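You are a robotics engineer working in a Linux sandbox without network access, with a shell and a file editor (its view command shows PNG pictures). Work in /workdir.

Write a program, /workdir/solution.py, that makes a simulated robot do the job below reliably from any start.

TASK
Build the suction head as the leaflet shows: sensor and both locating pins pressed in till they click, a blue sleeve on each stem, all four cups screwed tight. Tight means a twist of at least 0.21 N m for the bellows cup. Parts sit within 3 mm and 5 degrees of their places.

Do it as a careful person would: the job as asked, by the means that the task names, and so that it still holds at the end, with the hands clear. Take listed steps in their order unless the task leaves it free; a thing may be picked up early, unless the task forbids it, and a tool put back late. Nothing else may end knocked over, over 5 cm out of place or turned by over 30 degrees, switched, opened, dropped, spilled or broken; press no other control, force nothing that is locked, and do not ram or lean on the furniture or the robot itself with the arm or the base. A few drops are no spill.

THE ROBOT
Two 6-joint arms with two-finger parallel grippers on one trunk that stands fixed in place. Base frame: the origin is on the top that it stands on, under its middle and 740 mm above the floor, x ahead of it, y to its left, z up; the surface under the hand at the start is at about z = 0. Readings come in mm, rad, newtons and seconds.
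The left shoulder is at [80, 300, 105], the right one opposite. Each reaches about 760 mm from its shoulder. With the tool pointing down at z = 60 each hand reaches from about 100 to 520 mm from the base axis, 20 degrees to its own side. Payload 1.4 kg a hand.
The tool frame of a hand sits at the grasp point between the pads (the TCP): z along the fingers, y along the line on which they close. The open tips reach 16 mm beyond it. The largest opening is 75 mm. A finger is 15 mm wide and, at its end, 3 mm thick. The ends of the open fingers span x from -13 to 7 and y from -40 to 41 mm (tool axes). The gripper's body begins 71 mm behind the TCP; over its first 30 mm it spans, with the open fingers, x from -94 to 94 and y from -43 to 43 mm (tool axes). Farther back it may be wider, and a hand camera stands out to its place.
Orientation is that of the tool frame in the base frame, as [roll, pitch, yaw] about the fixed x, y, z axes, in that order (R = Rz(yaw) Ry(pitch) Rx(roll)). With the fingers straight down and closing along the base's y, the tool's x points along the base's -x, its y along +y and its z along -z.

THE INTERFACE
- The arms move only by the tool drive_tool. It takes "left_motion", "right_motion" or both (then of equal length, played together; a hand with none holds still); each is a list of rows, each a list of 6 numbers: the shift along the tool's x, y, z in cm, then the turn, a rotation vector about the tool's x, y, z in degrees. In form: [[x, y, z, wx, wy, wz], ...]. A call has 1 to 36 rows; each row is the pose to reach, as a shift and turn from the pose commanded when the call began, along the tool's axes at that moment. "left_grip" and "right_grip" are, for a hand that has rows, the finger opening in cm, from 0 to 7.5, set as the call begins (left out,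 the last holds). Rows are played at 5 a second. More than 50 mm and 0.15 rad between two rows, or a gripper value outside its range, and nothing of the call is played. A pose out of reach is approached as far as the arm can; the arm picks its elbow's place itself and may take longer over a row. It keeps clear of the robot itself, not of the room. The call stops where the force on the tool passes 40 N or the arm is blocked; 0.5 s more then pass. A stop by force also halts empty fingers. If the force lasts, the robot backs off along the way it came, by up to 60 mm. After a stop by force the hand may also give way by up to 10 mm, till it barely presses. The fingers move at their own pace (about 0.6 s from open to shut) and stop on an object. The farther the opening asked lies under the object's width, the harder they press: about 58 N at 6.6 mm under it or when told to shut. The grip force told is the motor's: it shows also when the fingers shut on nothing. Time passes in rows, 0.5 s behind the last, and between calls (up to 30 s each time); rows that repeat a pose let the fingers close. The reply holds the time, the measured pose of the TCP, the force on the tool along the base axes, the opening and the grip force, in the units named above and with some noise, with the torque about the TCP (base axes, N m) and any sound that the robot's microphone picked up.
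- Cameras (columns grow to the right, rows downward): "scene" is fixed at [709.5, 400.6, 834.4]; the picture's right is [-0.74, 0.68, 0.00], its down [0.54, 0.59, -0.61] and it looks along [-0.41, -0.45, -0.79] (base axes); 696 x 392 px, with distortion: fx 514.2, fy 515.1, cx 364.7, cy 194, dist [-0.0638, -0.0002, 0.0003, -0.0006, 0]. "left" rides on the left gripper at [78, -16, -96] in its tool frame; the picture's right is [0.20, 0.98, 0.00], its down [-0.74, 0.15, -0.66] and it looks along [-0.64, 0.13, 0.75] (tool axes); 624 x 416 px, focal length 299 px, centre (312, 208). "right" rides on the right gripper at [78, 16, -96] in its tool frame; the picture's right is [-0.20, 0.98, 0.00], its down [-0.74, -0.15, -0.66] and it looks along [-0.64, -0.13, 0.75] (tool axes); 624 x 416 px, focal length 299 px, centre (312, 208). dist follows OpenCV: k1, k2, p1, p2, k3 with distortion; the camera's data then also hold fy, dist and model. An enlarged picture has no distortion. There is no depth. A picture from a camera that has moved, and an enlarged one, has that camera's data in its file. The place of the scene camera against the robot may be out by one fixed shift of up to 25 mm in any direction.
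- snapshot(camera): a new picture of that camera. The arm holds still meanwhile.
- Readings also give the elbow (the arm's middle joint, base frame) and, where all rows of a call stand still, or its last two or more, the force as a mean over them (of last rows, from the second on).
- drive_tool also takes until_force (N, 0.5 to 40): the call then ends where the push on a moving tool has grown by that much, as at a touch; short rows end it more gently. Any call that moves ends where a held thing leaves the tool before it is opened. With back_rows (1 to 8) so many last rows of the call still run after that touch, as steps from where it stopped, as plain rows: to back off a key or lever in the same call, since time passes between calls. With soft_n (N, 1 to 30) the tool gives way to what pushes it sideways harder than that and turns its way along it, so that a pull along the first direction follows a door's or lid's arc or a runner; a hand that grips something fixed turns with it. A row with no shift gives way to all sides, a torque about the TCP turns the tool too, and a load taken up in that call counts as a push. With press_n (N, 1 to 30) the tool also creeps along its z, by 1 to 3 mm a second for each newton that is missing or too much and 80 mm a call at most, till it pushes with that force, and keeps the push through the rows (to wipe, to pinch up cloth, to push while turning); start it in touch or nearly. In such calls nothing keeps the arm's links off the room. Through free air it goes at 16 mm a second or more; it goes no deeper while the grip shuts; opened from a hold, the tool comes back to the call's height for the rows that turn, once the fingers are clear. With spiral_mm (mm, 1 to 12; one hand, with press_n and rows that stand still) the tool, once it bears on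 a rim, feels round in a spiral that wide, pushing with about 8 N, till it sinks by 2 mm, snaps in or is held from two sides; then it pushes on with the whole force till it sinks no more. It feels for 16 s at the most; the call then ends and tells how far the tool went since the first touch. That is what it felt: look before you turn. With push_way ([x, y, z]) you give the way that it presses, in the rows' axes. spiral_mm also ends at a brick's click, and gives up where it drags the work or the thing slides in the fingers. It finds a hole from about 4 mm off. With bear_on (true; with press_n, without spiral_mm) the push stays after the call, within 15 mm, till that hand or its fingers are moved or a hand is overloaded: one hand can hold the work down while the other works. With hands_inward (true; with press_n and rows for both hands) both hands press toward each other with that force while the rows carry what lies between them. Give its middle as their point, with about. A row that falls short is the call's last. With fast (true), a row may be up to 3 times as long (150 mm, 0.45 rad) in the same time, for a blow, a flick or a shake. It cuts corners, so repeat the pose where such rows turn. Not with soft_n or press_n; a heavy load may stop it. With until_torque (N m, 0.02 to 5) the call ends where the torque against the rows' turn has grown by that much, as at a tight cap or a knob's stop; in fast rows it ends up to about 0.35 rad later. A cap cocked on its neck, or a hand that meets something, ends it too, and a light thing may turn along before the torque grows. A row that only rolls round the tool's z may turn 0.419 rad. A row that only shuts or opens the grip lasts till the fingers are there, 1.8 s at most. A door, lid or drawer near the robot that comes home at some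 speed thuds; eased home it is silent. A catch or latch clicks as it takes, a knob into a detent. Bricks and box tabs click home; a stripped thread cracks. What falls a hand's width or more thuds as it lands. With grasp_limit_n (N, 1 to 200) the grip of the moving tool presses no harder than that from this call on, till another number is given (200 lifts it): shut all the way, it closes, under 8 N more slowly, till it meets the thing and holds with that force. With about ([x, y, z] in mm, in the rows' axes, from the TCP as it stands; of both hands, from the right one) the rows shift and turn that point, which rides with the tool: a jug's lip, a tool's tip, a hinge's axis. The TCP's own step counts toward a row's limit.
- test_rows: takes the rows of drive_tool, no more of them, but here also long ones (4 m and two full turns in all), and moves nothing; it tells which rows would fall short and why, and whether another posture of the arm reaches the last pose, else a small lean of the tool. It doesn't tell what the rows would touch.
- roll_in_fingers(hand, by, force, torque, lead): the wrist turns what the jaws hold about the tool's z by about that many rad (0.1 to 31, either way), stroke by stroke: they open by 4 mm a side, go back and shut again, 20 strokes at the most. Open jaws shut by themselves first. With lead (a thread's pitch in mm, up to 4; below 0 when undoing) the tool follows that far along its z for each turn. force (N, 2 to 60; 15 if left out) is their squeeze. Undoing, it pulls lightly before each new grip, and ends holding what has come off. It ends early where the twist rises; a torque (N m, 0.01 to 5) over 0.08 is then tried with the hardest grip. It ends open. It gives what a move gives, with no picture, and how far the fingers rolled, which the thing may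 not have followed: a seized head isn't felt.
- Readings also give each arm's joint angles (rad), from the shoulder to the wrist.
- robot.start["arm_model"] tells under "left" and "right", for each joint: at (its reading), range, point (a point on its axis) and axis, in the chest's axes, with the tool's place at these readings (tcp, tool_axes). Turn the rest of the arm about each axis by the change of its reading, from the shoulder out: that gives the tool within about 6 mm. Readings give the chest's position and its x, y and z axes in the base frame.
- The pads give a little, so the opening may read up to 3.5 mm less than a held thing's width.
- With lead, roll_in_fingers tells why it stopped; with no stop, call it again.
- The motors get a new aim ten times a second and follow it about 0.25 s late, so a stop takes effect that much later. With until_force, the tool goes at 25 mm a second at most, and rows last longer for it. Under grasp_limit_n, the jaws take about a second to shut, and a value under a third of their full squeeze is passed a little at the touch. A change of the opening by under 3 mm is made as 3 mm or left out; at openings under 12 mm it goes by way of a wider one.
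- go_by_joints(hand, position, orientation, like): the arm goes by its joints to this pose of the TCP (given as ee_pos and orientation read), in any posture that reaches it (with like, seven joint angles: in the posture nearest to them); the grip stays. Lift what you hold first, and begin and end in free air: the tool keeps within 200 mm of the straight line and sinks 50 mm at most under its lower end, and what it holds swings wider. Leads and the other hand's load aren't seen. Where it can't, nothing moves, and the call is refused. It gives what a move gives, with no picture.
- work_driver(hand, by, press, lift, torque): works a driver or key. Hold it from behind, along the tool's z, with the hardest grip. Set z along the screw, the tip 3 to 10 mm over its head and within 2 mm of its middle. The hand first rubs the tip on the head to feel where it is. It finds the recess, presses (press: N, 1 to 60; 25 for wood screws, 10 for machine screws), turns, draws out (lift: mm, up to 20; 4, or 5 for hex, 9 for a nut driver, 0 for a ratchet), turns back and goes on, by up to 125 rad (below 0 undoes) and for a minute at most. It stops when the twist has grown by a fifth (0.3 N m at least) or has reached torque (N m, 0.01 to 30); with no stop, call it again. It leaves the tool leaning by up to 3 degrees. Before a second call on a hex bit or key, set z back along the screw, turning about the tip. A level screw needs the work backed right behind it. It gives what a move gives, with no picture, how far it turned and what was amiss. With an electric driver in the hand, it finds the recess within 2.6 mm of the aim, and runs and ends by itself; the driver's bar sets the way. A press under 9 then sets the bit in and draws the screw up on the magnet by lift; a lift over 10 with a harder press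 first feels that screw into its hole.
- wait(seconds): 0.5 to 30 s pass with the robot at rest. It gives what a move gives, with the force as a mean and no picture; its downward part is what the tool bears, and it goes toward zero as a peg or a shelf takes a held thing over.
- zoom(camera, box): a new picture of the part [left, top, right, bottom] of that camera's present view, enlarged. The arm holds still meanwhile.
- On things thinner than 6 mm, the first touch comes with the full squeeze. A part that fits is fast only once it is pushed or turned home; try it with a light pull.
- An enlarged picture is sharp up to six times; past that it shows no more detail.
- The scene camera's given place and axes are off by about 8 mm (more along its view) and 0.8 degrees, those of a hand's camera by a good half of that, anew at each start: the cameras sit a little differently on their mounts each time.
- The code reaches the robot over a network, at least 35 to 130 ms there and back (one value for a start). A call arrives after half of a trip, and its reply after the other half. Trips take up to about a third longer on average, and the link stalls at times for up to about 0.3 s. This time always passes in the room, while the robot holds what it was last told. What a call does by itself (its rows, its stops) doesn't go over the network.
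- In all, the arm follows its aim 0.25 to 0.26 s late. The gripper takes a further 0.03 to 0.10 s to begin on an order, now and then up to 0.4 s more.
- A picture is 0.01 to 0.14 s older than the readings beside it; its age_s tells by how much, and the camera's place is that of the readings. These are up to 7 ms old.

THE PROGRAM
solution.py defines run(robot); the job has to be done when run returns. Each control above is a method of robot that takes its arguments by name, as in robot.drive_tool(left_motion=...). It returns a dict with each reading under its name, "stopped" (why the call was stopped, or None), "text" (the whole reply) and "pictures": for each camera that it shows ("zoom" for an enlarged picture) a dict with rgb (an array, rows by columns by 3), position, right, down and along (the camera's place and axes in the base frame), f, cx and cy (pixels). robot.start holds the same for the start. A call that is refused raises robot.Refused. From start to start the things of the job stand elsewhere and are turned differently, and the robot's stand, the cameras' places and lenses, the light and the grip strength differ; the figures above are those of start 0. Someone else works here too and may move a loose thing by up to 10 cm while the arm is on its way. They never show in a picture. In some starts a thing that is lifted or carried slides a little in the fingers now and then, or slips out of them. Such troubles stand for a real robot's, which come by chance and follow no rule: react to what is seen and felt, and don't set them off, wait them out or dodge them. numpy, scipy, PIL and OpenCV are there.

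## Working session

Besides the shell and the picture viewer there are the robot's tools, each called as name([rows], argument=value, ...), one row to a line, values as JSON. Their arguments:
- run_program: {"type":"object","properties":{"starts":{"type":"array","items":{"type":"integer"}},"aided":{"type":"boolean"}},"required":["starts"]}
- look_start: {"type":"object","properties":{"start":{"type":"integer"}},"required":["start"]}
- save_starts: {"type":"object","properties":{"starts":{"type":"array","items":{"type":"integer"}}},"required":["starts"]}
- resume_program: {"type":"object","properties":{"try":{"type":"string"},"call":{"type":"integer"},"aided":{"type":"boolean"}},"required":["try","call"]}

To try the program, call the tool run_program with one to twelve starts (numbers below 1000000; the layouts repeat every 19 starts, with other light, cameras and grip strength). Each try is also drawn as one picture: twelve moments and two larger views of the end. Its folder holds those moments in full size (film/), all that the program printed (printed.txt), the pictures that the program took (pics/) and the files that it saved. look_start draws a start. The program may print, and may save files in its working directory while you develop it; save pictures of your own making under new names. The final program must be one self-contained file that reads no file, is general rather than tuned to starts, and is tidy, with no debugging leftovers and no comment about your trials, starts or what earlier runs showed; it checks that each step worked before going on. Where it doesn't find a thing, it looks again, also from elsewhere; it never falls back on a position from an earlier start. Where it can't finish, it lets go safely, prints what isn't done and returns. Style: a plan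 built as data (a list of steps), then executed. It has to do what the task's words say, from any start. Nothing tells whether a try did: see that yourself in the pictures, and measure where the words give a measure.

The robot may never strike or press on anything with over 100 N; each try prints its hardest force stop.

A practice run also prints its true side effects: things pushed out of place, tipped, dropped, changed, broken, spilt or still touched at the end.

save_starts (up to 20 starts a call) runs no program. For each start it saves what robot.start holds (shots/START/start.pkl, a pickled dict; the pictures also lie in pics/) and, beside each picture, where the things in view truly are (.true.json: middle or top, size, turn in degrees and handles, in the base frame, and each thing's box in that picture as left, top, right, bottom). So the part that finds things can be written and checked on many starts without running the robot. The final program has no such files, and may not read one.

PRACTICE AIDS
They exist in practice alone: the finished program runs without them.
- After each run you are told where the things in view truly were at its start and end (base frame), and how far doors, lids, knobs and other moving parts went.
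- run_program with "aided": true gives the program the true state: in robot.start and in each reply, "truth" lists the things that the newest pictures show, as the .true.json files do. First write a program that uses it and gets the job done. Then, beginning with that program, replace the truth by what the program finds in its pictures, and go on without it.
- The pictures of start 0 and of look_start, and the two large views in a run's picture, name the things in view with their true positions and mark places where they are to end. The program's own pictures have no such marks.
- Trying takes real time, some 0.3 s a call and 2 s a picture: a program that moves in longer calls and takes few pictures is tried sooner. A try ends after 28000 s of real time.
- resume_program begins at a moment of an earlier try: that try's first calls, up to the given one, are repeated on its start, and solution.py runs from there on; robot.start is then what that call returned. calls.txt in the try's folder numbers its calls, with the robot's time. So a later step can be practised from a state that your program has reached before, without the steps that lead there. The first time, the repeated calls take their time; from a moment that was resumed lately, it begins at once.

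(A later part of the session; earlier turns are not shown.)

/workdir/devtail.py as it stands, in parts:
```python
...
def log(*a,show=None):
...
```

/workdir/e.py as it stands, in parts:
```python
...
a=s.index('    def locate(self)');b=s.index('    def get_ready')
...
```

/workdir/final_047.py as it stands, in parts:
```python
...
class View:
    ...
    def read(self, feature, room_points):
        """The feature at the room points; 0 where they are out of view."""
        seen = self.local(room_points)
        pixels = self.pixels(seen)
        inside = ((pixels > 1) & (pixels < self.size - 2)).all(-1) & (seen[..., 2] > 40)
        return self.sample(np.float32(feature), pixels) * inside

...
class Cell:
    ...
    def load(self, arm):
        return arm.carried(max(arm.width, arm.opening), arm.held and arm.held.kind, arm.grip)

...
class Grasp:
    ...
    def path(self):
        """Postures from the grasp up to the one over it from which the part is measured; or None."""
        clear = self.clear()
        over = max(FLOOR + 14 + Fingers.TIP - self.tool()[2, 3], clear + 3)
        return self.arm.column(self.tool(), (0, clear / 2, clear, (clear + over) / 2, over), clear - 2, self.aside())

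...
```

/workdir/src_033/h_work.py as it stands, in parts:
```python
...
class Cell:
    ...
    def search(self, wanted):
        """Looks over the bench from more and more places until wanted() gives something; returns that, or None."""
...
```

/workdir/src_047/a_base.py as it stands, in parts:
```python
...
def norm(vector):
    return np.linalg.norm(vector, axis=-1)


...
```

run_program(starts=[467,463,466])

```text
start 467: the program ran to its end; ended at 1323 s after 714 calls; force stops 0; side effects: none; picture: runs/048_start467/film.png
truly, at the start (base frame, mm): spacer sleeve middle [149.0, -120.0, 11.0], turned -73.0 degrees; spacer sleeve middle [307.0, -35.0, 11.0], turned -55.0 degrees; spacer sleeve middle [302.0, -394.0, 11.0], turned -73.0 degrees; spacer sleeve middle [342.0, -326.0, 11.0], turned -33.0 degrees; bellows cup middle [49.0, -129.0, 19.0], turned -123.0 degrees; bellows cup middle [114.0, -9.0, 19.0], turned -171.0 degrees; bellows cup middle [359.0, -447.0, 19.0], turned -147.0 degrees; bellows cup middle [530.0, -407.0, 19.0], turned -152.0 degrees; locating pin middle [489.0, -251.0, 37.0], turned -129.0 degrees; locating pin middle [574.0, -320.0, 37.0], turned -129.0 degrees; part sensor middle [531.0, -286.0, 36.0], turned -129.0 degrees; leaflet middle [558.0, -62.0, 133.0], turned -42.0 degrees
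truly, at the end (base frame, mm): spacer sleeve middle [285.0, -169.0, 69.0], turned -88.0 degrees; spacer sleeve middle [433.0, -216.0, 69.0], turned 98.0 degrees; spacer sleeve middle [337.0, -118.0, 69.0], turned -50.0 degrees; spacer sleeve middle [381.0, -266.0, 69.0], turned 78.0 degrees; bellows cup middle [382.0, -266.0, 98.0], turned -140.0 degrees; bellows cup middle [337.0, -119.0, 98.0], turned -122.0 degrees; bellows cup middle [286.0, -170.0, 98.0], turned 5.0 degrees; bellows cup middle [433.0, -215.0, 98.0], turned 22.0 degrees; locating pin middle [330.0, -222.0, 75.0], turned 89.0 degrees; locating pin middle [388.0, -162.0, 75.0], turned -140.0 degrees; part sensor middle [359.0, -192.0, 74.0], turned 1.0 degrees; leaflet middle [558.0, -62.0, 133.0], turned -42.0 degrees; pin holder middle [531.0, -286.0, 10.0], turned -39.0 degrees
! slid [ 1.28 -0.2  -0.64] [0.05 1.05] 0.59 0.60 #24
SETBACK sleeve (68, -36) the right arm stopped: stopped in row 6 (right hand): the held thing left the tool; the commanded pose is now the measured on
Trying again to slide sleeve 3 on: the right arm stopped: stopped in row 6 (right hand): the held thing left the tool; the commanded pose is now the measured one.
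lost 0.00 [-126.45  102.1    26.17] : thud
! slid [-2.21 -0.06  0.19] [0.02 0.37] 0.85 0.85 #136
SETBACK sleeve (68, 36) the sleeve is not home on its seat
Trying again to slide sleeve 4 on: the sleeve is not home on its seat.
The suction head is built.
cpu 87 calls 714

start 463: the program ran to its end; ended at 1271 s after 713 calls; force stops 0; side effects: none; picture: runs/048_start463/film.png
truly, at the start (base frame, mm): spacer sleeve middle [201.0, -129.0, 11.0], turned -42.0 degrees; spacer sleeve middle [139.0, -178.0, 11.0], turned -29.0 degrees; spacer sleeve middle [314.0, -334.0, 11.0], turned -45.0 degrees; spacer sleeve middle [456.0, -367.0, 11.0], turned -17.0 degrees; bellows cup middle [211.0, 18.0, 19.0], turned -136.0 degrees; bellows cup middle [91.0, -41.0, 19.0], turned -154.0 degrees; bellows cup middle [367.0, -420.0, 19.0], turned -138.0 degrees; bellows cup middle [517.0, -451.0, 19.0], turned -105.0 degrees; locating pin middle [485.0, -225.0, 37.0], turned -139.0 degrees; locating pin middle [557.0, -308.0, 37.0], turned -139.0 degrees; part sensor middle [521.0, -266.0, 36.0], turned -139.0 degrees; leaflet middle [502.0, 9.0, 133.0], turned -36.0 degrees
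truly, at the end (base frame, mm): spacer sleeve middle [336.0, -119.0, 69.0], turned -91.0 degrees; spacer sleeve middle [382.0, -266.0, 69.0], turned -55.0 degrees; spacer sleeve middle [432.0, -215.0, 69.0], turned -94.0 degrees; spacer sleeve middle [285.0, -169.0, 69.0], turned 34.0 degrees; bellows cup middle [337.0, -119.0, 98.0], turned -95.0 degrees; bellows cup middle [433.0, -215.0, 98.0], turned 127.0 degrees; bellows cup middle [286.0, -170.0, 98.0], turned 12.0 degrees; bellows cup middle [382.0, -266.0, 98.0], turned -141.0 degrees; locating pin middle [329.0, -222.0, 76.0], turned 135.0 degrees; locating pin middle [389.0, -163.0, 75.0], turned -147.0 degrees; part sensor middle [359.0, -192.0, 74.0], turned 1.0 degrees; pin holder middle [521.0, -266.0, 10.0], turned -49.0 degrees; leaflet middle [502.0, 9.0, 133.0], turned -36.0 degrees
! other grasp 0 heading 65 slant 0 cost 6.58
! other grasp 36 heading 155 slant 0 cost 15.00
The suction head is built.
cpu 94 calls 713

start 466: the program ran to its end; ended at 1321 s after 701 calls; force stops 0; side effects: none; picture: runs/048_start466/film.png
truly, at the start (base frame, mm): spacer sleeve middle [165.0, -223.0, 11.0], turned -25.0 degrees; spacer sleeve middle [251.0, -133.0, 11.0], turned -75.0 degrees; spacer sleeve middle [312.0, -317.0, 11.0], turned -71.0 degrees; spacer sleeve middle [430.0, -352.0, 11.0], turned -41.0 degrees; bellows cup middle [136.0, -69.0, 19.0], turned -113.0 degrees; bellows cup middle [69.0, -83.0, 19.0], turned -149.0 degrees; bellows cup middle [508.0, -450.0, 19.0], turned -113.0 degrees; bellows cup middle [572.0, -415.0, 19.0], turned -135.0 degrees; locating pin middle [509.0, -213.0, 37.0], turned -148.0 degrees; locating pin middle [567.0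, -306.0, 37.0], turned -148.0 degrees; part sensor middle [538.0, -259.0, 36.0], turned -148.0 degrees; leaflet middle [535.0, 23.0, 133.0], turned -45.0 degrees
truly, at the end (base frame, mm): spacer sleeve middle [382.0, -266.0, 69.0], turned -15.0 degrees; spacer sleeve middle [432.0, -215.0, 69.0], turned 32.0 degrees; spacer sleeve middle [336.0, -118.0, 69.0], turned 14.0 degrees; spacer sleeve middle [286.0, -169.0, 69.0], turned 19.0 degrees; bellows cup middle [286.0, -170.0, 98.0], turned -60.0 degrees; bellows cup middle [337.0, -119.0, 98.0], turned -72.0 degrees; bellows cup middle [382.0, -266.0, 98.0], turned 50.0 degrees; bellows cup middle [433.0, -215.0, 98.0], turned -57.0 degrees; locating pin middle [329.0, -222.0, 75.0], turned -162.0 degrees; locating pin middle [389.0, -162.0, 75.0], turned -158.0 degrees; part sensor middle [359.0, -192.0, 74.0], turned -146.0 degrees; leaflet middle [535.0, 23.0, 133.0], turned -45.0 degrees; pin holder middle [537.0, -259.0, 10.0], turned -58.0 degrees
! other grasp 20 heading 23 slant 0 cost 8.29
! slid [ 1.63 -0.16 -2.38] [ 0.04 -1.31] 0.84 0.86 #82
! slid [-1.93 -0.13 -4.94] [0.38 0.32] 0.25 0.87 #97
The sleeve has slid by 5 mm in the fingers.
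! other grasp 0 heading -133 slant 0 cost 6.67
! missed cup
The suction head is built.
cpu 94 calls 701
```

```bash
cd /workdir && grep -n -E "lowered|checked|SETBACK|missed" runs/048_start463/log.txt | sed -n 1,28p | cut -c1-170; echo; grep -n -E "lowered|checked|SETBACK|missed|held|on seat" runs/037_start412/log.txt | sed -n 1,28p | cut -c1-190; echo;  grep -n -E "lowered|checked|SETBACK|missed|held|on seat" runs/037_start420/log.txt | sed -n 18,50p | cut -c1-190
```

```text
59:[83]   lowered 5.00 1.00 [-1.24  0.44 -7.24] [0.04 0.17] [ 0.1 -0.6 -0.4] 
60:[84]   lowered 12 2 [ -1.45   1.12 -11.94] [0.03 0.17] [ 0.7 -0.4  2.6] 
61:[85]   lowered 12 6 [ -1.47   0.94 -12.34] [0.14 0.13] [ 0.5 -0.9  6.8] 
62:[86]   lowered 12 10 [ -1.31   1.12 -12.44] [0.03 0.17] [ 0.9 -1.6  6.9] 
63:[87]   lowered 12 15 [ -1.33   1.05 -13.22] [0.16 0.18] [-1.1 -1.4 11.5] 
64:[88]   lowered 12 20 [ -1.34   1.12 -13.59] [0.2  0.29] [ 0.1 -0.5 13.1] 
65:[89]   lowered 12 25 [ -0.76   1.22 -14.92] [0.28 0.51] [-0.3 -1.3 17. ] : snap
72:[94] checked sensor -1.14
103:[136]   lowered 5.00 1.00 [ 0.29 -0.26 -4.24] [-0.15 -0.18] [ 1.  -0.7  4.5] 
104:[137]   lowered 12 2 [ 0.23 -0.41 -7.99] [-0.34 -0.32] [-0.4 -1.6  7.5] 
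105:[138]   lowered 12 6 [ 0.33 -1.05 -9.24] [-0.6  -0.36] [ 0. -1. 10.] 
106:[139]   lowered 12 10 [  0.16  -1.62 -13.31] [-0.71 -0.21] [ 0.3 -0.7  9. ] : snap
113:[144] checked locating pin 0.72
138:[178]   lowered 5.00 1.00 [ 0.28  0.4  -2.38] [ 0.06 -0.24] [0.8 1.  1.9] 
139:[179]   lowered 8.00 1.00 [ 0.15  0.9  -3.48] [-0.02 -0.25] [0.1 0.4 2.8] 
140:[180]   lowered 12 2 [ 0.16  1.16 -7.1 ] [-0.09 -0.34] [0.7 0.6 5.4] 
141:[181]   lowered 12 6 [-0.17  1.47 -8.32] [ 0.01 -0.41] [1.3 0.2 7.8] 
142:[182]   lowered 12 10 [-1.04  2.06 -9.84] [ 0.1  -0.47] [-0.2 -0.2 10.8] 
143:[183]   lowered 12 15 [ -1.02   1.89 -14.72] [ 0.23 -0.09] [-0.6 -0.3 14.3] : snap
146:[188] checked locating pin 0.55
172:[226]   lowered 5.00 1.00 [-0.14  0.11 -5.65] [0.16 0.27] [ 0.8  0.1 -0.2] 
173:[227]   lowered 27 0.00 [ -0.53  -0.02 -24.98] [0.15 0.16] [0.3 0.6 0.7] 
174:[228]   lowered 30 1 [ -0.62  -0.   -28.41] [0.15 0.04] [ 0.3 -0.5  0.1] 
175:[229]   lowered 30 3 [ -0.92   0.62 -31.01] [0.14 0.04] [ 0.4 -0.6  2.4] 
178:[234] checked sleeve -0.48
201:[267]   lowered 5.00 1.00 [ 0.78 -0.51 -6.43] [-0.13  0.07] [ 1.3 -0.2  0.5] 
202:[268]   lowered 27 0.00 [  0.25  -0.36 -25.17] [-0.15 -0.04] [ 0.2 -0.1 -0.3] 
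203:[269]   lowered 30 1 [ -0.03  -0.45 -30.97] [-0.15 -0.04] [0.6 0.6 3.9] 

38:[59]   lowered 5.00 1.00 [ 1.25  1.67 -5.9 ] [-0.45 -0.53] [1.1 0.3 1.7] 
39:[60]   lowered 12 2 [  1.7    1.96 -11.94] [-0.46 -0.39] [-0.1  0.1  4. ] 
40:[61]   lowered 12 6 [  1.75   1.1  -12.54] [-0.42 -0.08] [-2.3 -1.1  8.5] 
41:[62]   lowered 12 10 [  1.32  -0.27 -12.65] [-0.43  0.27] [1.  0.5 4.7] 
42:[63]   lowered 12 15 [  0.74  -2.07 -14.01] [-0.21  1.02] [2.2 0.1 9.7] 
43:[64]   lowered 12 20 [  1.45  -3.26 -14.94] [-0.15  1.46] [ 3.3  1.2 14.5] 
44:[65] SETBACK sensor (0, 0) the right arm stopped: stopped in row 3 (right hand): the arm was blocked; the commanded pose is now the measured one
45:[66]   held 22.50 [  2.9   -0.05 -12.57] : snap
47:[72]   on seat -12.00 [ 0.88  1.14 -1.  ] 0.76 177 #24
49:[81]   lowered 12 2 [ -1.47   0.45 -12.68] [0.35 0.  ] [-1.1 -1.1 -2.9] 
50:[82]   lowered 12 6 [ -1.46   0.85 -12.95] [ 0.19 -0.06] [-0.7 -1.2  0.7] 
51:[83]   lowered 12 10 [ -1.54   0.95 -13.08] [0.35 0.  ] [-2.1 -1.7  2.7] 
52:[84]   lowered 12 15 [ -1.4    1.37 -13.48] [0.35 0.  ] [-0.8 -1.9  8.9] 
53:[85]   lowered 12 20 [ -1.17   1.29 -13.68] [0.35 0.  ] [-1.8 -1.  14.7] 
54:[86]   lowered 12 25 [ -1.15   1.2  -13.89] [0.44 0.02] [-0.8 -0.4 20.1] 
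55:[87]   lowered 12 30 [ -1.07   1.13 -13.89] [0.44 0.02] [ 0.1  0.2 25.1] 
56:[88]   lowered 12 35 [ -1.66   0.18 -16.78] [0.78 0.69] [-1.  -0.6 28.5] 
58:[93]   on seat -12.00 [ 0.4   0.3  -0.59] 0.50 126 #27
59:[93]   on seat -12 [ 0.4   0.3  -0.59] 0.50 126 #28
60:[93]   on seat -8 [ 0.32  0.18 -3.56] 0.52 155
61:[93]   on seat -4 [ 0.41  0.3  -4.02] 0.34 103
62:[93]   on seat 0 [ 0.4   0.27 -3.03] 0.28 90
63:[93] checked sensor 0.44
91:[131]   lowered 5.00 1.00 [-1.29  0.32 -3.68] [-0.19  0.06] [ 0.  -0.9  4.6] 
92:[132]   lowered 12 2 [-1.53  0.53 -7.23] [-0.3  -0.05] [-0.7 -2.   7.6] 
93:[133]   lowered 12 6 [-1.22 -0.24 -8.14] [-0.56 -0.21] [-1.5 -0.9 11.5] 
94:[134]   lowered 12 10 [ -1.27  -0.9  -12.56] [-0.47  0.19] [-0.1 -0.6 12.2] : snap
96:[139]   on seat -12.00 [-0.5 -0.1  0.3] 0.49 70 #46

76:[105]   on seat -4 [-0.24 -0.11 -2.45] 0.46 86
77:[105]   on seat 0 [-0.24 -0.1  -2.6 ] 0.44 91
78:[105] checked locating pin 0.59
107:[144]   lowered 5.00 1.00 [-0.23  0.53 -2.36] [-0.41 -0.01] [-0.4 -0.6  2.1] 
108:[145]   lowered 8.00 1.00 [-0.11  0.81 -4.09] [-0.46 -0.11] [0.5 0.5 4. ] 
109:[146]   lowered 12 2 [ 0.25  0.94 -7.02] [-0.84 -0.1 ] [0.5 1.5 5.5] 
110:[147]   lowered 12 6 [-0.65  0.81 -8.86] [-0.98 -0.21] [0.1 1.7 7.9] 
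111:[148]   lowered 12 10 [ -1.58   1.54 -10.12] [-0.98 -0.46] [ 0.4  1.4 12.7] 
112:[149]   lowered 12 15 [ -1.32   1.71 -14.34] [-0.85 -0.21] [ 0.8  0.9 14.8] : snap
114:[154]   on seat -12.00 [-0.2   0.01 -2.27] 0.63 66 #57
115:[154]   on seat -12 [-0.2   0.01 -2.27] 0.63 66 #58
116:[154]   on seat -8 [-0.02 -0.25 -1.49] 0.67 124
117:[154]   on seat -4 [-0.15 -0.12 -3.61] 0.42 78
118:[154]   on seat 0 [-0.41  0.07 -2.93] 0.46 85
119:[154] checked locating pin 2.51
120:[154] SETBACK locating pin (0, 42) the locating pin is not home on its seat
122:[158]   on seat -9.49 [-0.25 -0.02 -1.82] 0.62 87 #60
123:[158]   on seat -12 [-0.24 -0.1  -1.92] 0.57 59
124:[158]   on seat -8 [-0.15 -0.14 -2.42] 0.61 85
125:[158]   on seat -4 [-0.18 -0.25 -4.28] 0.56 79
126:[158]   on seat 0 [-0.49  0.02 -3.62] 0.46 65
128:[167]   lowered 12 2 [ 0.03  4.37 -9.63] [-0.04 -1.  ] [0.8 0.2 6.6] 
129:[168]   lowered 12 6 [  0.19   4.43 -10.05] [-0.07 -1.12] [ 3.   1.1 12. ] 
130:[169]   lowered 12 10 [ -0.51   4.77 -10.72] [-0.15 -1.38] [ 1.9  0.4 14.6] 
131:[170]   lowered 12 15 [ -0.55   4.67 -11.26] [-0.22 -1.6 ] [ 2.3 -0.1 19.5] 
132:[171]   lowered 12 20 [ -0.17   4.84 -11.9 ] [-0.27 -1.77] [ 2.9  0.4 23.2] 
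133:[172]   lowered 12 25 [ -0.78   3.74 -14.29] [-0.27 -1.77] [ 2.1  0.6 26.6] 
134:[173]   lowered 12 30 [  0.2    4.69 -13.21] [-0.3  -1.88] [ 0.4  0.4 26. ] 
135:[174]   lowered 12 35 [ -1.15   3.89 -16.54] [-0.19 -1.49] [-0.5  0.4 28.4] 
137:[179]   on seat -12.00 [-0.1  -0.18  0.48] 0.96 138 #63
138:[179] checked locating pin 0.48
165:[220]   lowered 5.00 1.00 [-0.08 -0.32 -5.82] [0.12 0.01] [0.9 1.  0.5] 
166:[221]   lowered 27 0.00 [ -0.05  -0.48 -26.88] [-0.01 -0.27] [-0.6 -0.3  0.9] 
```

```bash
cd /workdir && ls runs/047_start463/pics | grep png | wc -l && ls runs/047_start463/pics | grep png | sed -n 60,200p | tr '\n' ' '
```

```text
442
111_zoom.png 112_scene.png 114_right.png 115_zoom.png 121_right.png 122_zoom.png 125_right.png 126_zoom.png 130_right.png 131_zoom.png 134_right.png 135_zoom.png 143_right.png 144_zoom.png 147_right.png 148_zoom.png 151_right.png 152_zoom.png 156_right.png 157_zoom.png 168_right.png 169_zoom.png 170_scene.png 172_right.png 173_zoom.png 183_right.png 184_zoom.png 187_right.png 188_zoom.png 194_right.png 195_zoom.png 199_right.png 200_zoom.png 203_right.png 204_zoom.png 207_right.png 208_zoom.png 212_right.png 213_zoom.png 216_right.png 217_zoom.png 233_right.png 234_zoom.png 237_right.png 238_zoom.png 240_right.png 241_zoom.png 243_right.png 244_zoom.png 246_right.png 247_zoom.png 250_right.png 251_zoom.png 253_right.png 254_zoom.png 256_right.png 257_zoom.png 259_right.png 260_zoom.png 263_right.png 264_zoom.png 266_right.png 267_zoom.png 269_right.png 270_zoom.png 271_zoom.png 272_scene.png 273_zoom.png 274_zoom.png 275_zoom.png 277_right.png 278_zoom.png 279_right.png 280_zoom.png 282_right.png 283_zoom.png 284_right.png 285_zoom.png 287_right.png 288_zoom.png 289_right.png 290_zoom.png 293_right.png 294_zoom.png 296_right.png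 297_zoom.png 298_right.png 299_zoom.png 301_right.png 302_zoom.png 303_right.png 304_zoom.png 305_right.png 306_zoom.png 309_scene.png 311_right.png 312_zoom.png 313_right.png 314_zoom.png 316_right.png 317_zoom.png 318_right.png 319_zoom.png 321_right.png 322_zoom.png 323_right.png 324_zoom.png 325_right.png 326_zoom.png 330_scene.png 332_right.png 333_zoom.png 334_right.png 335_zoom.png 337_right.png 338_zoom.png 339_right.png 340_zoom.png 342_right.png 343_zoom.png 344_right.png 345_zoom.png 346_right.png 347_zoom.png 350_right.png 351_zoom.png 354_scene.png 356_right.png 357_zoom.png 358_right.png 359_zoom.png 361_right.png 362_zoom.png 363_right.png 364_zoom.png 366_right.png 367_zoom.png 368_right.png 369_zoom.png 370_right.png 371_zoom.png 
```

View /workdir/runs/047_start463/film.png

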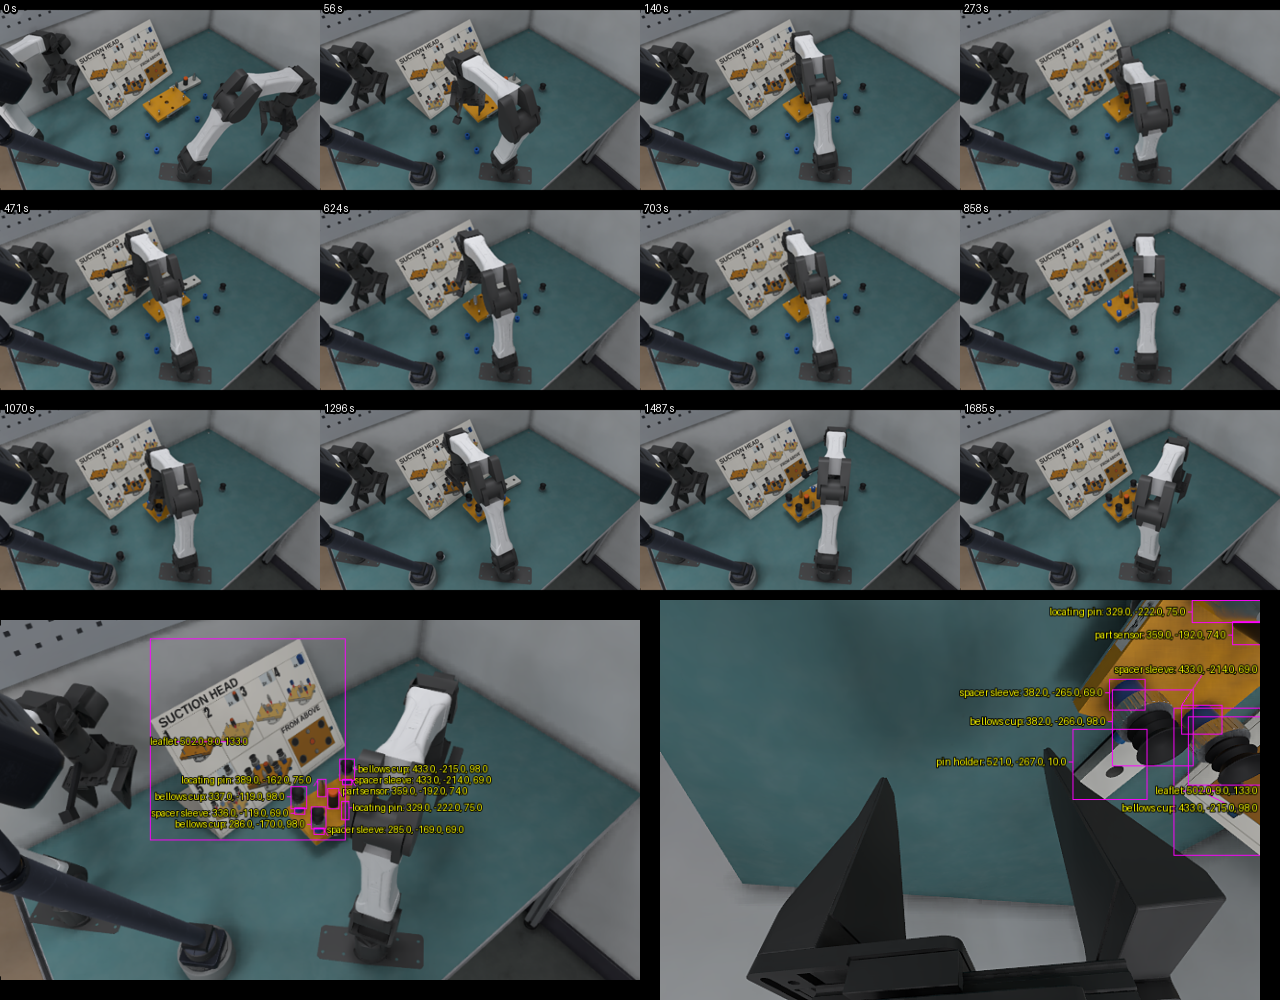

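```bash
cd /workdir && cat > q33.py <<'E'
import sys,glob,cv2,numpy as np,os
run=sys.argv[1];ims=[]
for n in sys.argv[2:]:
    f=glob.glob(f'runs/{run}/pics/{int(n):03d}_*.png')[0]
    im=cv2.imread(f);s=min(320/im.shape[1],240/im.shape[0]);im=cv2.resize(im,None,fx=s,fy=s,interpolation=cv2.INTER_AREA)
    c=np.zeros((240,320,3),np.uint8);c[:im.shape[0],:im.shape[1]]=im;cv2.putText(c,n,(4,18),0,0.6,(0,255,255),2);ims.append(c)
while len(ims)%5: ims.append(ims[0]*0)
cv2.imwrite('v/a.png',np.vstack([np.hstack(ims[i:i+5]) for i in range(0,len(ims),5)]))
E
python q33.py 047_start463 188 195 204 213 217 234 238 241 244 247 251 254 257 260 264 267 270 271 278 280; grep -c . runs/047_start463/calls.txt; ls runs/047_start463/pics | grep png | sed -n 200,300p | tr '\n' ' '
```

```text
1023
371_zoom.png 374_scene.png 376_right.png 377_zoom.png 378_right.png 379_zoom.png 381_right.png 382_zoom.png 383_right.png 384_zoom.png 385_right.png 386_zoom.png 388_right.png 389_zoom.png 390_right.png 391_zoom.png 394_right.png 395_zoom.png 396_right.png 397_zoom.png 399_right.png 400_zoom.png 402_right.png 403_zoom.png 405_right.png 406_zoom.png 408_right.png 409_zoom.png 411_right.png 412_zoom.png 415_right.png 416_zoom.png 418_right.png 419_zoom.png 420_zoom.png 421_zoom.png 423_right.png 424_zoom.png 425_right.png 426_zoom.png 428_right.png 429_zoom.png 430_right.png 431_zoom.png 433_right.png 434_zoom.png 435_right.png 436_zoom.png 437_scene.png 438_zoom.png 439_zoom.png 440_zoom.png 442_right.png 443_zoom.png 444_right.png 445_zoom.png 447_right.png 448_zoom.png 449_right.png 450_zoom.png 452_right.png 453_zoom.png 454_right.png 455_zoom.png 456_right.png 457_zoom.png 460_scene.png 465_scene.png 467_right.png 468_zoom.png 469_right.png 470_zoom.png 472_right.png 473_zoom.png 474_right.png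 475_zoom.png 477_right.png 478_zoom.png 479_right.png 480_zoom.png 481_right.png 482_zoom.png 484_right.png 485_zoom.png 486_right.png 487_zoom.png 490_right.png 491_zoom.png 493_right.png 494_zoom.png 496_right.png 497_zoom.png 499_right.png 500_zoom.png 502_right.png 503_zoom.png 505_right.png 506_zoom.png 508_right.png 509_zoom.png 510_zoom.png 
```

View /workdir/v/a.png

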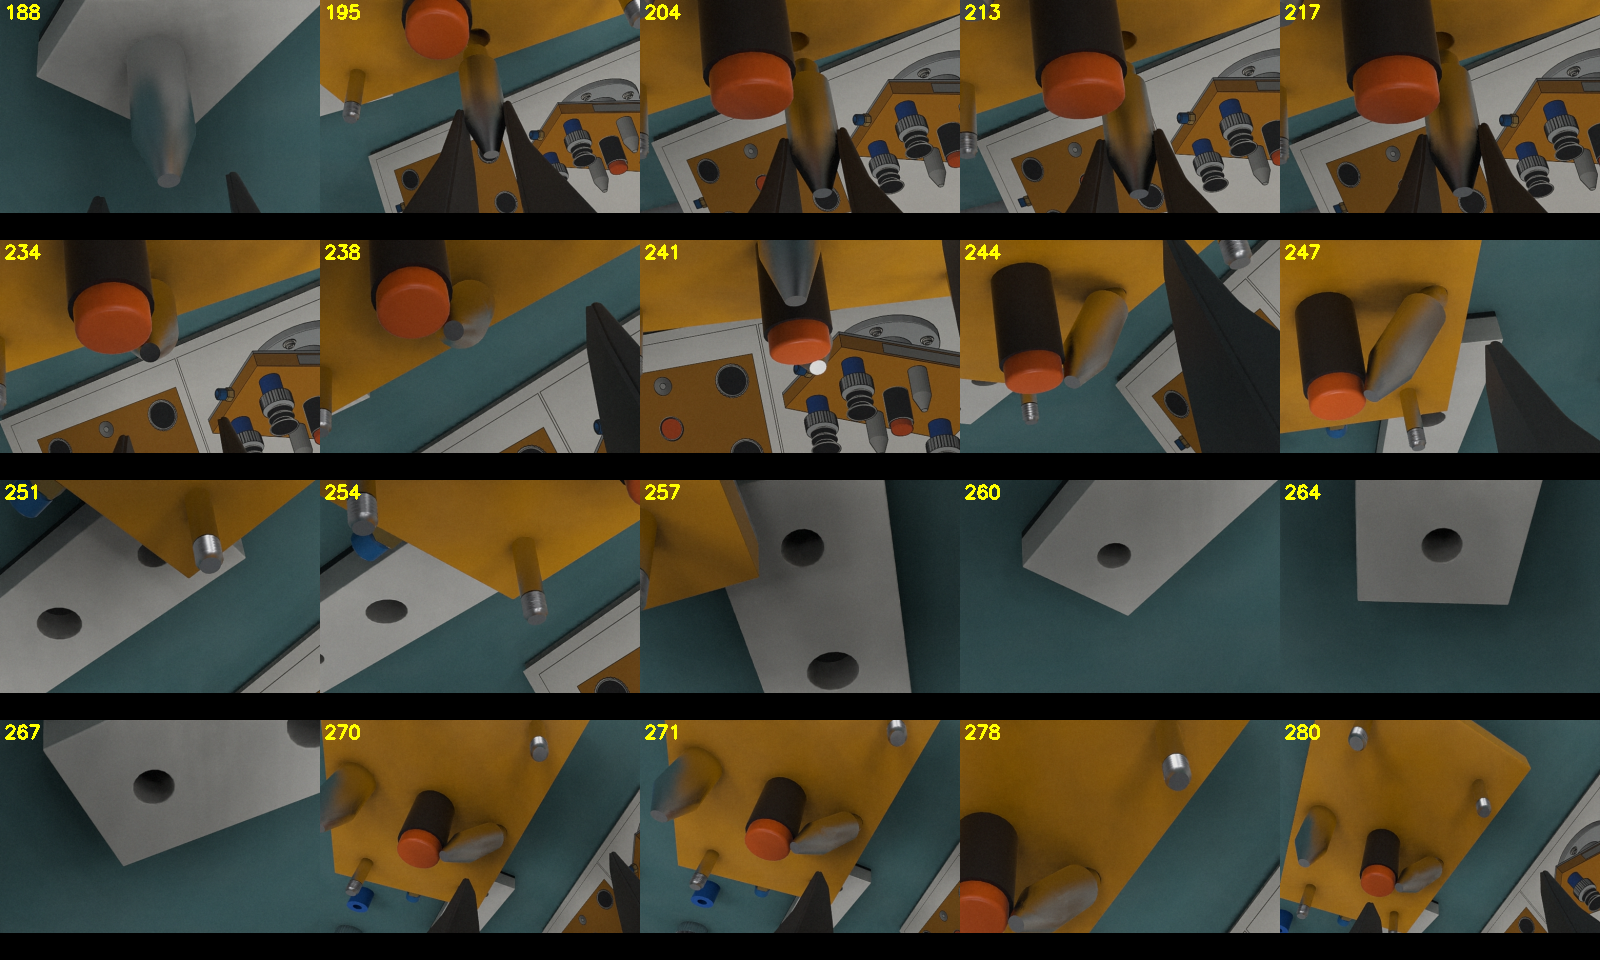

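```bash
cd /workdir && sed -n 214,236p runs/047_start463/calls.txt | tr '\n' ';'; cat > solution.py <<'E'
def run(robot):
    s=robot.start
    print(s['right_ee_pos'],s['right_orientation'],s['right_contact_force'],s['right_width'],s['text'].partition('heard')[2][:40])
    robot.zoom(camera='right',box=[200,120,440,300])
E
```

```text
214 298.4 s zoom;215 302.4 s drive_tool;216 302.4 s snapshot;217 302.5 s zoom;218 308.1 s drive_tool;219 308.2 s snapshot;220 308.2 s zoom;221 311.3 s drive_tool;222 311.3 s snapshot;223 311.4 s zoom;224 317.2 s drive_tool;225 317.2 s snapshot;226 317.3 s zoom;227 321.9 s drive_tool;228 322.0 s snapshot;229 322.0 s zoom;230 325.5 s drive_tool;231 325.6 s snapshot;232 325.6 s zoom;233 329.2 s drive_tool;234 329.3 s snapshot;235 329.3 s zoom;236 334.6 s drive_tool;
```

resume_program(try="047_start463", call=221)

```text
start 463: the program ran to its end; ended at 311 s after 1 calls; force stops 0; side effects: none; picture: runs/049_start463/film.png
truly, at the start (base frame, mm): spacer sleeve middle [201.0, -129.0, 11.0], turned -42.0 degrees; spacer sleeve middle [139.0, -178.0, 11.0], turned -29.0 degrees; spacer sleeve middle [314.0, -334.0, 11.0], turned -45.0 degrees; spacer sleeve middle [456.0, -367.0, 11.0], turned -17.0 degrees; bellows cup middle [211.0, 18.0, 19.0], turned -136.0 degrees; bellows cup middle [91.0, -41.0, 19.0], turned -154.0 degrees; bellows cup middle [367.0, -420.0, 19.0], turned -138.0 degrees; bellows cup middle [517.0, -451.0, 19.0], turned -105.0 degrees; locating pin middle [485.0, -225.0, 37.0], turned -139.0 degrees; locating pin middle [557.0, -308.0, 37.0], turned -139.0 degrees; part sensor middle [521.0, -266.0, 36.0], turned -139.0 degrees; leaflet middle [502.0, 9.0, 133.0], turned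 -36.0 degrees
truly, at the end (base frame, mm): spacer sleeve middle [201.0, -129.0, 11.0], turned -42.0 degrees; spacer sleeve middle [139.0, -178.0, 11.0], turned -29.0 degrees; spacer sleeve middle [456.0, -367.0, 11.0], turned -17.0 degrees; bellows cup middle [211.0, 18.0, 19.0], turned -136.0 degrees; bellows cup middle [91.0, -41.0, 19.0], turned -154.0 degrees; bellows cup middle [367.0, -420.0, 19.0], turned -138.0 degrees; bellows cup middle [517.0, -451.0, 19.0], turned -105.0 degrees; locating pin middle [329.0, -222.0, 75.0], turned 135.0 degrees; locating pin middle [378.0, -171.0, 79.0], turned -107.0 degrees; part sensor middle [359.0, -192.0, 74.0], turned 1.0 degrees; pin holder middle [521.0, -267.0, 10.0], turned -49.0 degrees; leaflet middle [502.0, 9.0, 133.0], turned -36.0 degrees
[339.4, -248.1, 169.6] [-3.128, 0.45, -2.936] [1.9, 0.3, 0.4] 75.0
```

```bash
cd /workdir && sed -n 170,216p runs/047_start463/calls.txt | tr '\n' ';'
```

```text
170 245.4 s drive_tool;171 246.5 s drive_tool;172 246.6 s snapshot;173 246.6 s zoom;174 251.7 s drive_tool;175 252.9 s drive_tool;176 252.9 s snapshot;177 253.0 s zoom;178 255.1 s drive_tool;179 256.4 s drive_tool;180 256.5 s snapshot;181 256.6 s zoom;182 258.5 s drive_tool;183 259.6 s drive_tool;184 259.7 s snapshot;185 259.7 s zoom;186 261.9 s drive_tool;187 262.8 s drive_tool;188 262.9 s snapshot;189 262.9 s zoom;190 264.8 s drive_tool;191 266.0 s drive_tool;192 267.5 s drive_tool;193 269.5 s drive_tool;194 271.0 s drive_tool;195 272.6 s drive_tool;196 273.9 s drive_tool;197 275.1 s drive_tool;198 276.4 s drive_tool;199 277.8 s drive_tool;200 279.3 s drive_tool;201 281.1 s drive_tool;202 283.0 s drive_tool;203 285.0 s drive_tool;204 285.0 s snapshot;205 285.1 s zoom;206 288.3 s drive_tool;207 288.3 s snapshot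;208 288.4 s zoom;209 293.0 s drive_tool;210 293.0 s snapshot;211 293.1 s zoom;212 298.3 s drive_tool;213 298.3 s snapshot;214 298.4 s zoom;215 302.4 s drive_tool;216 302.4 s snapshot;
```

resume_program(try="047_start463", call=192)

```text
start 463: the program ran to its end; ended at 268 s after 1 calls; force stops 0; side effects: sh pin1 is still touched; picture: runs/050_start463/film.png
truly, at the start (base frame, mm): spacer sleeve middle [201.0, -129.0, 11.0], turned -42.0 degrees; spacer sleeve middle [139.0, -178.0, 11.0], turned -29.0 degrees; spacer sleeve middle [314.0, -334.0, 11.0], turned -45.0 degrees; spacer sleeve middle [456.0, -367.0, 11.0], turned -17.0 degrees; bellows cup middle [211.0, 18.0, 19.0], turned -136.0 degrees; bellows cup middle [91.0, -41.0, 19.0], turned -154.0 degrees; bellows cup middle [367.0, -420.0, 19.0], turned -138.0 degrees; bellows cup middle [517.0, -451.0, 19.0], turned -105.0 degrees; locating pin middle [485.0, -225.0, 37.0], turned -139.0 degrees; locating pin middle [557.0, -308.0, 37.0], turned -139.0 degrees; part sensor middle [521.0, -266.0, 36.0], turned -139.0 degrees; leaflet middle [502.0, 9.0, 133.0], turned -36.0 degrees
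truly, at the end (base frame, mm): spacer sleeve middle [201.0, -129.0, 11.0], turned -42.0 degrees; spacer sleeve middle [139.0, -178.0, 11.0], turned -29.0 degrees; bellows cup middle [211.0, 18.0, 19.0], turned -136.0 degrees; bellows cup middle [91.0, -41.0, 19.0], turned -154.0 degrees; bellows cup middle [367.0, -420.0, 19.0], turned -138.0 degrees; bellows cup middle [517.0, -451.0, 19.0], turned -105.0 degrees; locating pin middle [329.0, -222.0, 75.0], turned 135.0 degrees; locating pin middle [386.0, -164.0, 86.0], turned -112.0 degrees; part sensor middle [359.0, -192.0, 74.0], turned 1.0 degrees; pin holder middle [521.0, -267.0, 10.0], turned -49.0 degrees; leaflet middle [502.0, 9.0, 133.0], turned -36.0 degrees
[378.3, -163.3, 118.2] [-3.112, 0.67, -2.494] [0.6, -1.0, 3.2] 16.7
```

resume_program(try="047_start463", call=200)

```text
start 463: the program ran to its end; ended at 279 s after 1 calls; force stops 0; side effects: sh pin1 is still touched; sh sensor is still touched; picture: runs/051_start463/film.png
truly, at the start (base frame, mm): spacer sleeve middle [201.0, -129.0, 11.0], turned -42.0 degrees; spacer sleeve middle [139.0, -178.0, 11.0], turned -29.0 degrees; spacer sleeve middle [314.0, -334.0, 11.0], turned -45.0 degrees; spacer sleeve middle [456.0, -367.0, 11.0], turned -17.0 degrees; bellows cup middle [211.0, 18.0, 19.0], turned -136.0 degrees; bellows cup middle [91.0, -41.0, 19.0], turned -154.0 degrees; bellows cup middle [367.0, -420.0, 19.0], turned -138.0 degrees; bellows cup middle [517.0, -451.0, 19.0], turned -105.0 degrees; locating pin middle [485.0, -225.0, 37.0], turned -139.0 degrees; locating pin middle [557.0, -308.0, 37.0], turned -139.0 degrees; part sensor middle [521.0, -266.0, 36.0], turned -139.0 degrees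; leaflet middle [502.0, 9.0, 133.0], turned -36.0 degrees
truly, at the end (base frame, mm): spacer sleeve middle [201.0, -129.0, 11.0], turned -42.0 degrees; spacer sleeve middle [139.0, -178.0, 11.0], turned -29.0 degrees; bellows cup middle [211.0, 18.0, 19.0], turned -136.0 degrees; bellows cup middle [91.0, -41.0, 19.0], turned -154.0 degrees; bellows cup middle [367.0, -420.0, 19.0], turned -138.0 degrees; bellows cup middle [517.0, -451.0, 19.0], turned -105.0 degrees; locating pin middle [329.0, -222.0, 75.0], turned 135.0 degrees; locating pin middle [380.0, -169.0, 82.0], turned -108.0 degrees; part sensor middle [359.0, -192.0, 74.0], turned 1.0 degrees; pin holder middle [521.0, -267.0, 10.0], turned -49.0 degrees; leaflet middle [502.0, 9.0, 133.0], turned -36.0 degrees
[362.3, -170.3, 100.7] [-3.117, 0.609, -2.489] [3.6, 2.6, 21.5] 16.7
```

```bash
cd /workdir && cp final_047.py solution.py && cat > q34.py <<'E'
import glob,pickle,collections,re,numpy as np,os
tot=collections.Counter();per=collections.Counter();drift=[]
for f in sorted(glob.glob('runs/0[234]*/rec.pkl')):
    try: st,rec=pickle.load(open(f,'rb'))
    except Exception as e: print(f,e);continue
    c=collections.Counter()
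    for n,k,o in rec:
        if isinstance(o,dict) and 'heard' in o.get('text',''):
            c[n,o['text'].partition('heard')[2].split('\n')[0][:40]]+=1
    tot+=c;s=sum(v for (n,t),v in c.items() if 'snap' in t)
    done='is built' in open(os.path.dirname(f)+'/printed.txt').read()
    per[s,done]+=1
    if done and s!=3: print(f,c)
print(tot);print(per)
E
timeout 550 python q34.py
```

```text
runs/021_start33/rec.pkl Counter({('drive_tool', ': snap'): 2})
runs/031_start101/rec.pkl Counter()
runs/031_start212/rec.pkl Counter()
runs/031_start224/rec.pkl Counter()
runs/031_start232/rec.pkl Counter()
runs/031_start247/rec.pkl Counter()
runs/031_start270/rec.pkl Counter()
runs/031_start271/rec.pkl Counter()
runs/031_start272/rec.pkl Counter()
runs/031_start289/rec.pkl Counter()
runs/031_start303/rec.pkl Counter()
runs/031_start318/rec.pkl Counter()
runs/032_start208/rec.pkl Counter()
runs/032_start224/rec.pkl Counter()
runs/032_start232/rec.pkl Counter()
runs/032_start263/rec.pkl Counter()
runs/032_start270/rec.pkl Counter()
runs/032_start285/rec.pkl Counter()
runs/032_start289/rec.pkl Counter()
runs/032_start308/rec.pkl Counter()
runs/036_start1/rec.pkl Counter()
runs/036_start11/rec.pkl Counter()
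runs/036_start15/rec.pkl Counter({('drive_tool', ': thud'): 1})
runs/036_start3/rec.pkl Counter()
runs/036_start5/rec.pkl Counter()
runs/036_start6/rec.pkl Counter()
runs/036_start7/rec.pkl Counter()
runs/042_start450/rec.pkl Counter()
Counter({('drive_tool', ': snap'): 270, ('drive_tool', ': thud'): 10})
Counter({(3, True): 85, (0, True): 27, (0, False): 13, (2, False): 5, (2, True): 1, (3, False): 1})
```

```bash
cd /workdir && cat > q35.py <<'E'
import glob,re,numpy as np
D=[]
for f in sorted(glob.glob('runs/0[234]*/log.txt')):
    L=open(f).read().splitlines();prev=None;start=None
    for l in L:
        m=re.search(r'lowered (\S+) (\S+) \[([^\]]*)\]',l)
        if not m:
            start=None;continue
        p=np.array(m.group(3).split(),float)
        if m.group(1)=='12':
            if m.group(2)=='2': start=prev if start is not None else p;mx=0
            if start is None: continue
            mx=max(mx,np.linalg.norm((p-start)[:2]))
            if 'snap' in l or m.group(2)=='35': D.append((round(mx,1),int(m.group(2)),'snap' in l,p[2],f[5:-8]))
        else: start=p
        prev=p
D.sort(reverse=True);print(len(D));[print(d) for d in D[:14]]
print([d for d in D if not d[2]]);import collections;print(collections.Counter(d[1] for d in D if d[2]));print(np.percentile([d[3] for d in D if d[2]],[0,1,50,99,100]))
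E
python q35.py
```

```text
273
(np.float64(8.9), 30, True, np.float64(-23.11), '021_start23')
(np.float64(8.7), 30, True, np.float64(-21.99), '038_start422')
(np.float64(7.7), 25, True, np.float64(-19.26), '033_start270')
(np.float64(7.3), 25, True, np.float64(-18.41), '033_start289')
(np.float64(7.2), 25, True, np.float64(-18.58), '033_start232')
(np.float64(6.4), 25, True, np.float64(-16.17), '033_start271')
(np.float64(6.4), 25, True, np.float64(-17.82), '038_start431')
(np.float64(6.3), 25, True, np.float64(-18.89), '024_start108')
(np.float64(5.8), 25, True, np.float64(-17.85), '035_start232')
(np.float64(5.8), 25, True, np.float64(-19.28), '035_start403')
(np.float64(5.6), 25, True, np.float64(-16.8), '038_start423')
(np.float64(5.6), 20, True, np.float64(-15.36), '024_start111')
(np.float64(5.5), 25, True, np.float64(-17.44), '035_start404')
(np.float64(5.4), 35, False, np.float64(-18.01), '034_start2')
[(np.float64(5.4), 35, False, np.float64(-18.01), '034_start2'), (np.float64(3.2), 35, False, np.float64(-17.7), '021_start33'), (np.float64(1.3), 35, False, np.float64(-16.54), '037_start420'), (np.float64(0.9), 35, False, np.float64(-16.78), '037_start412'), (np.float64(0.5), 35, False, np.float64(-16.39), '033_start308')]
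Counter({15: 123, 10: 64, 25: 55, 20: 23, 30: 3})
[-23.11   -19.2666 -13.955  -11.6068 -11.11  ]
```

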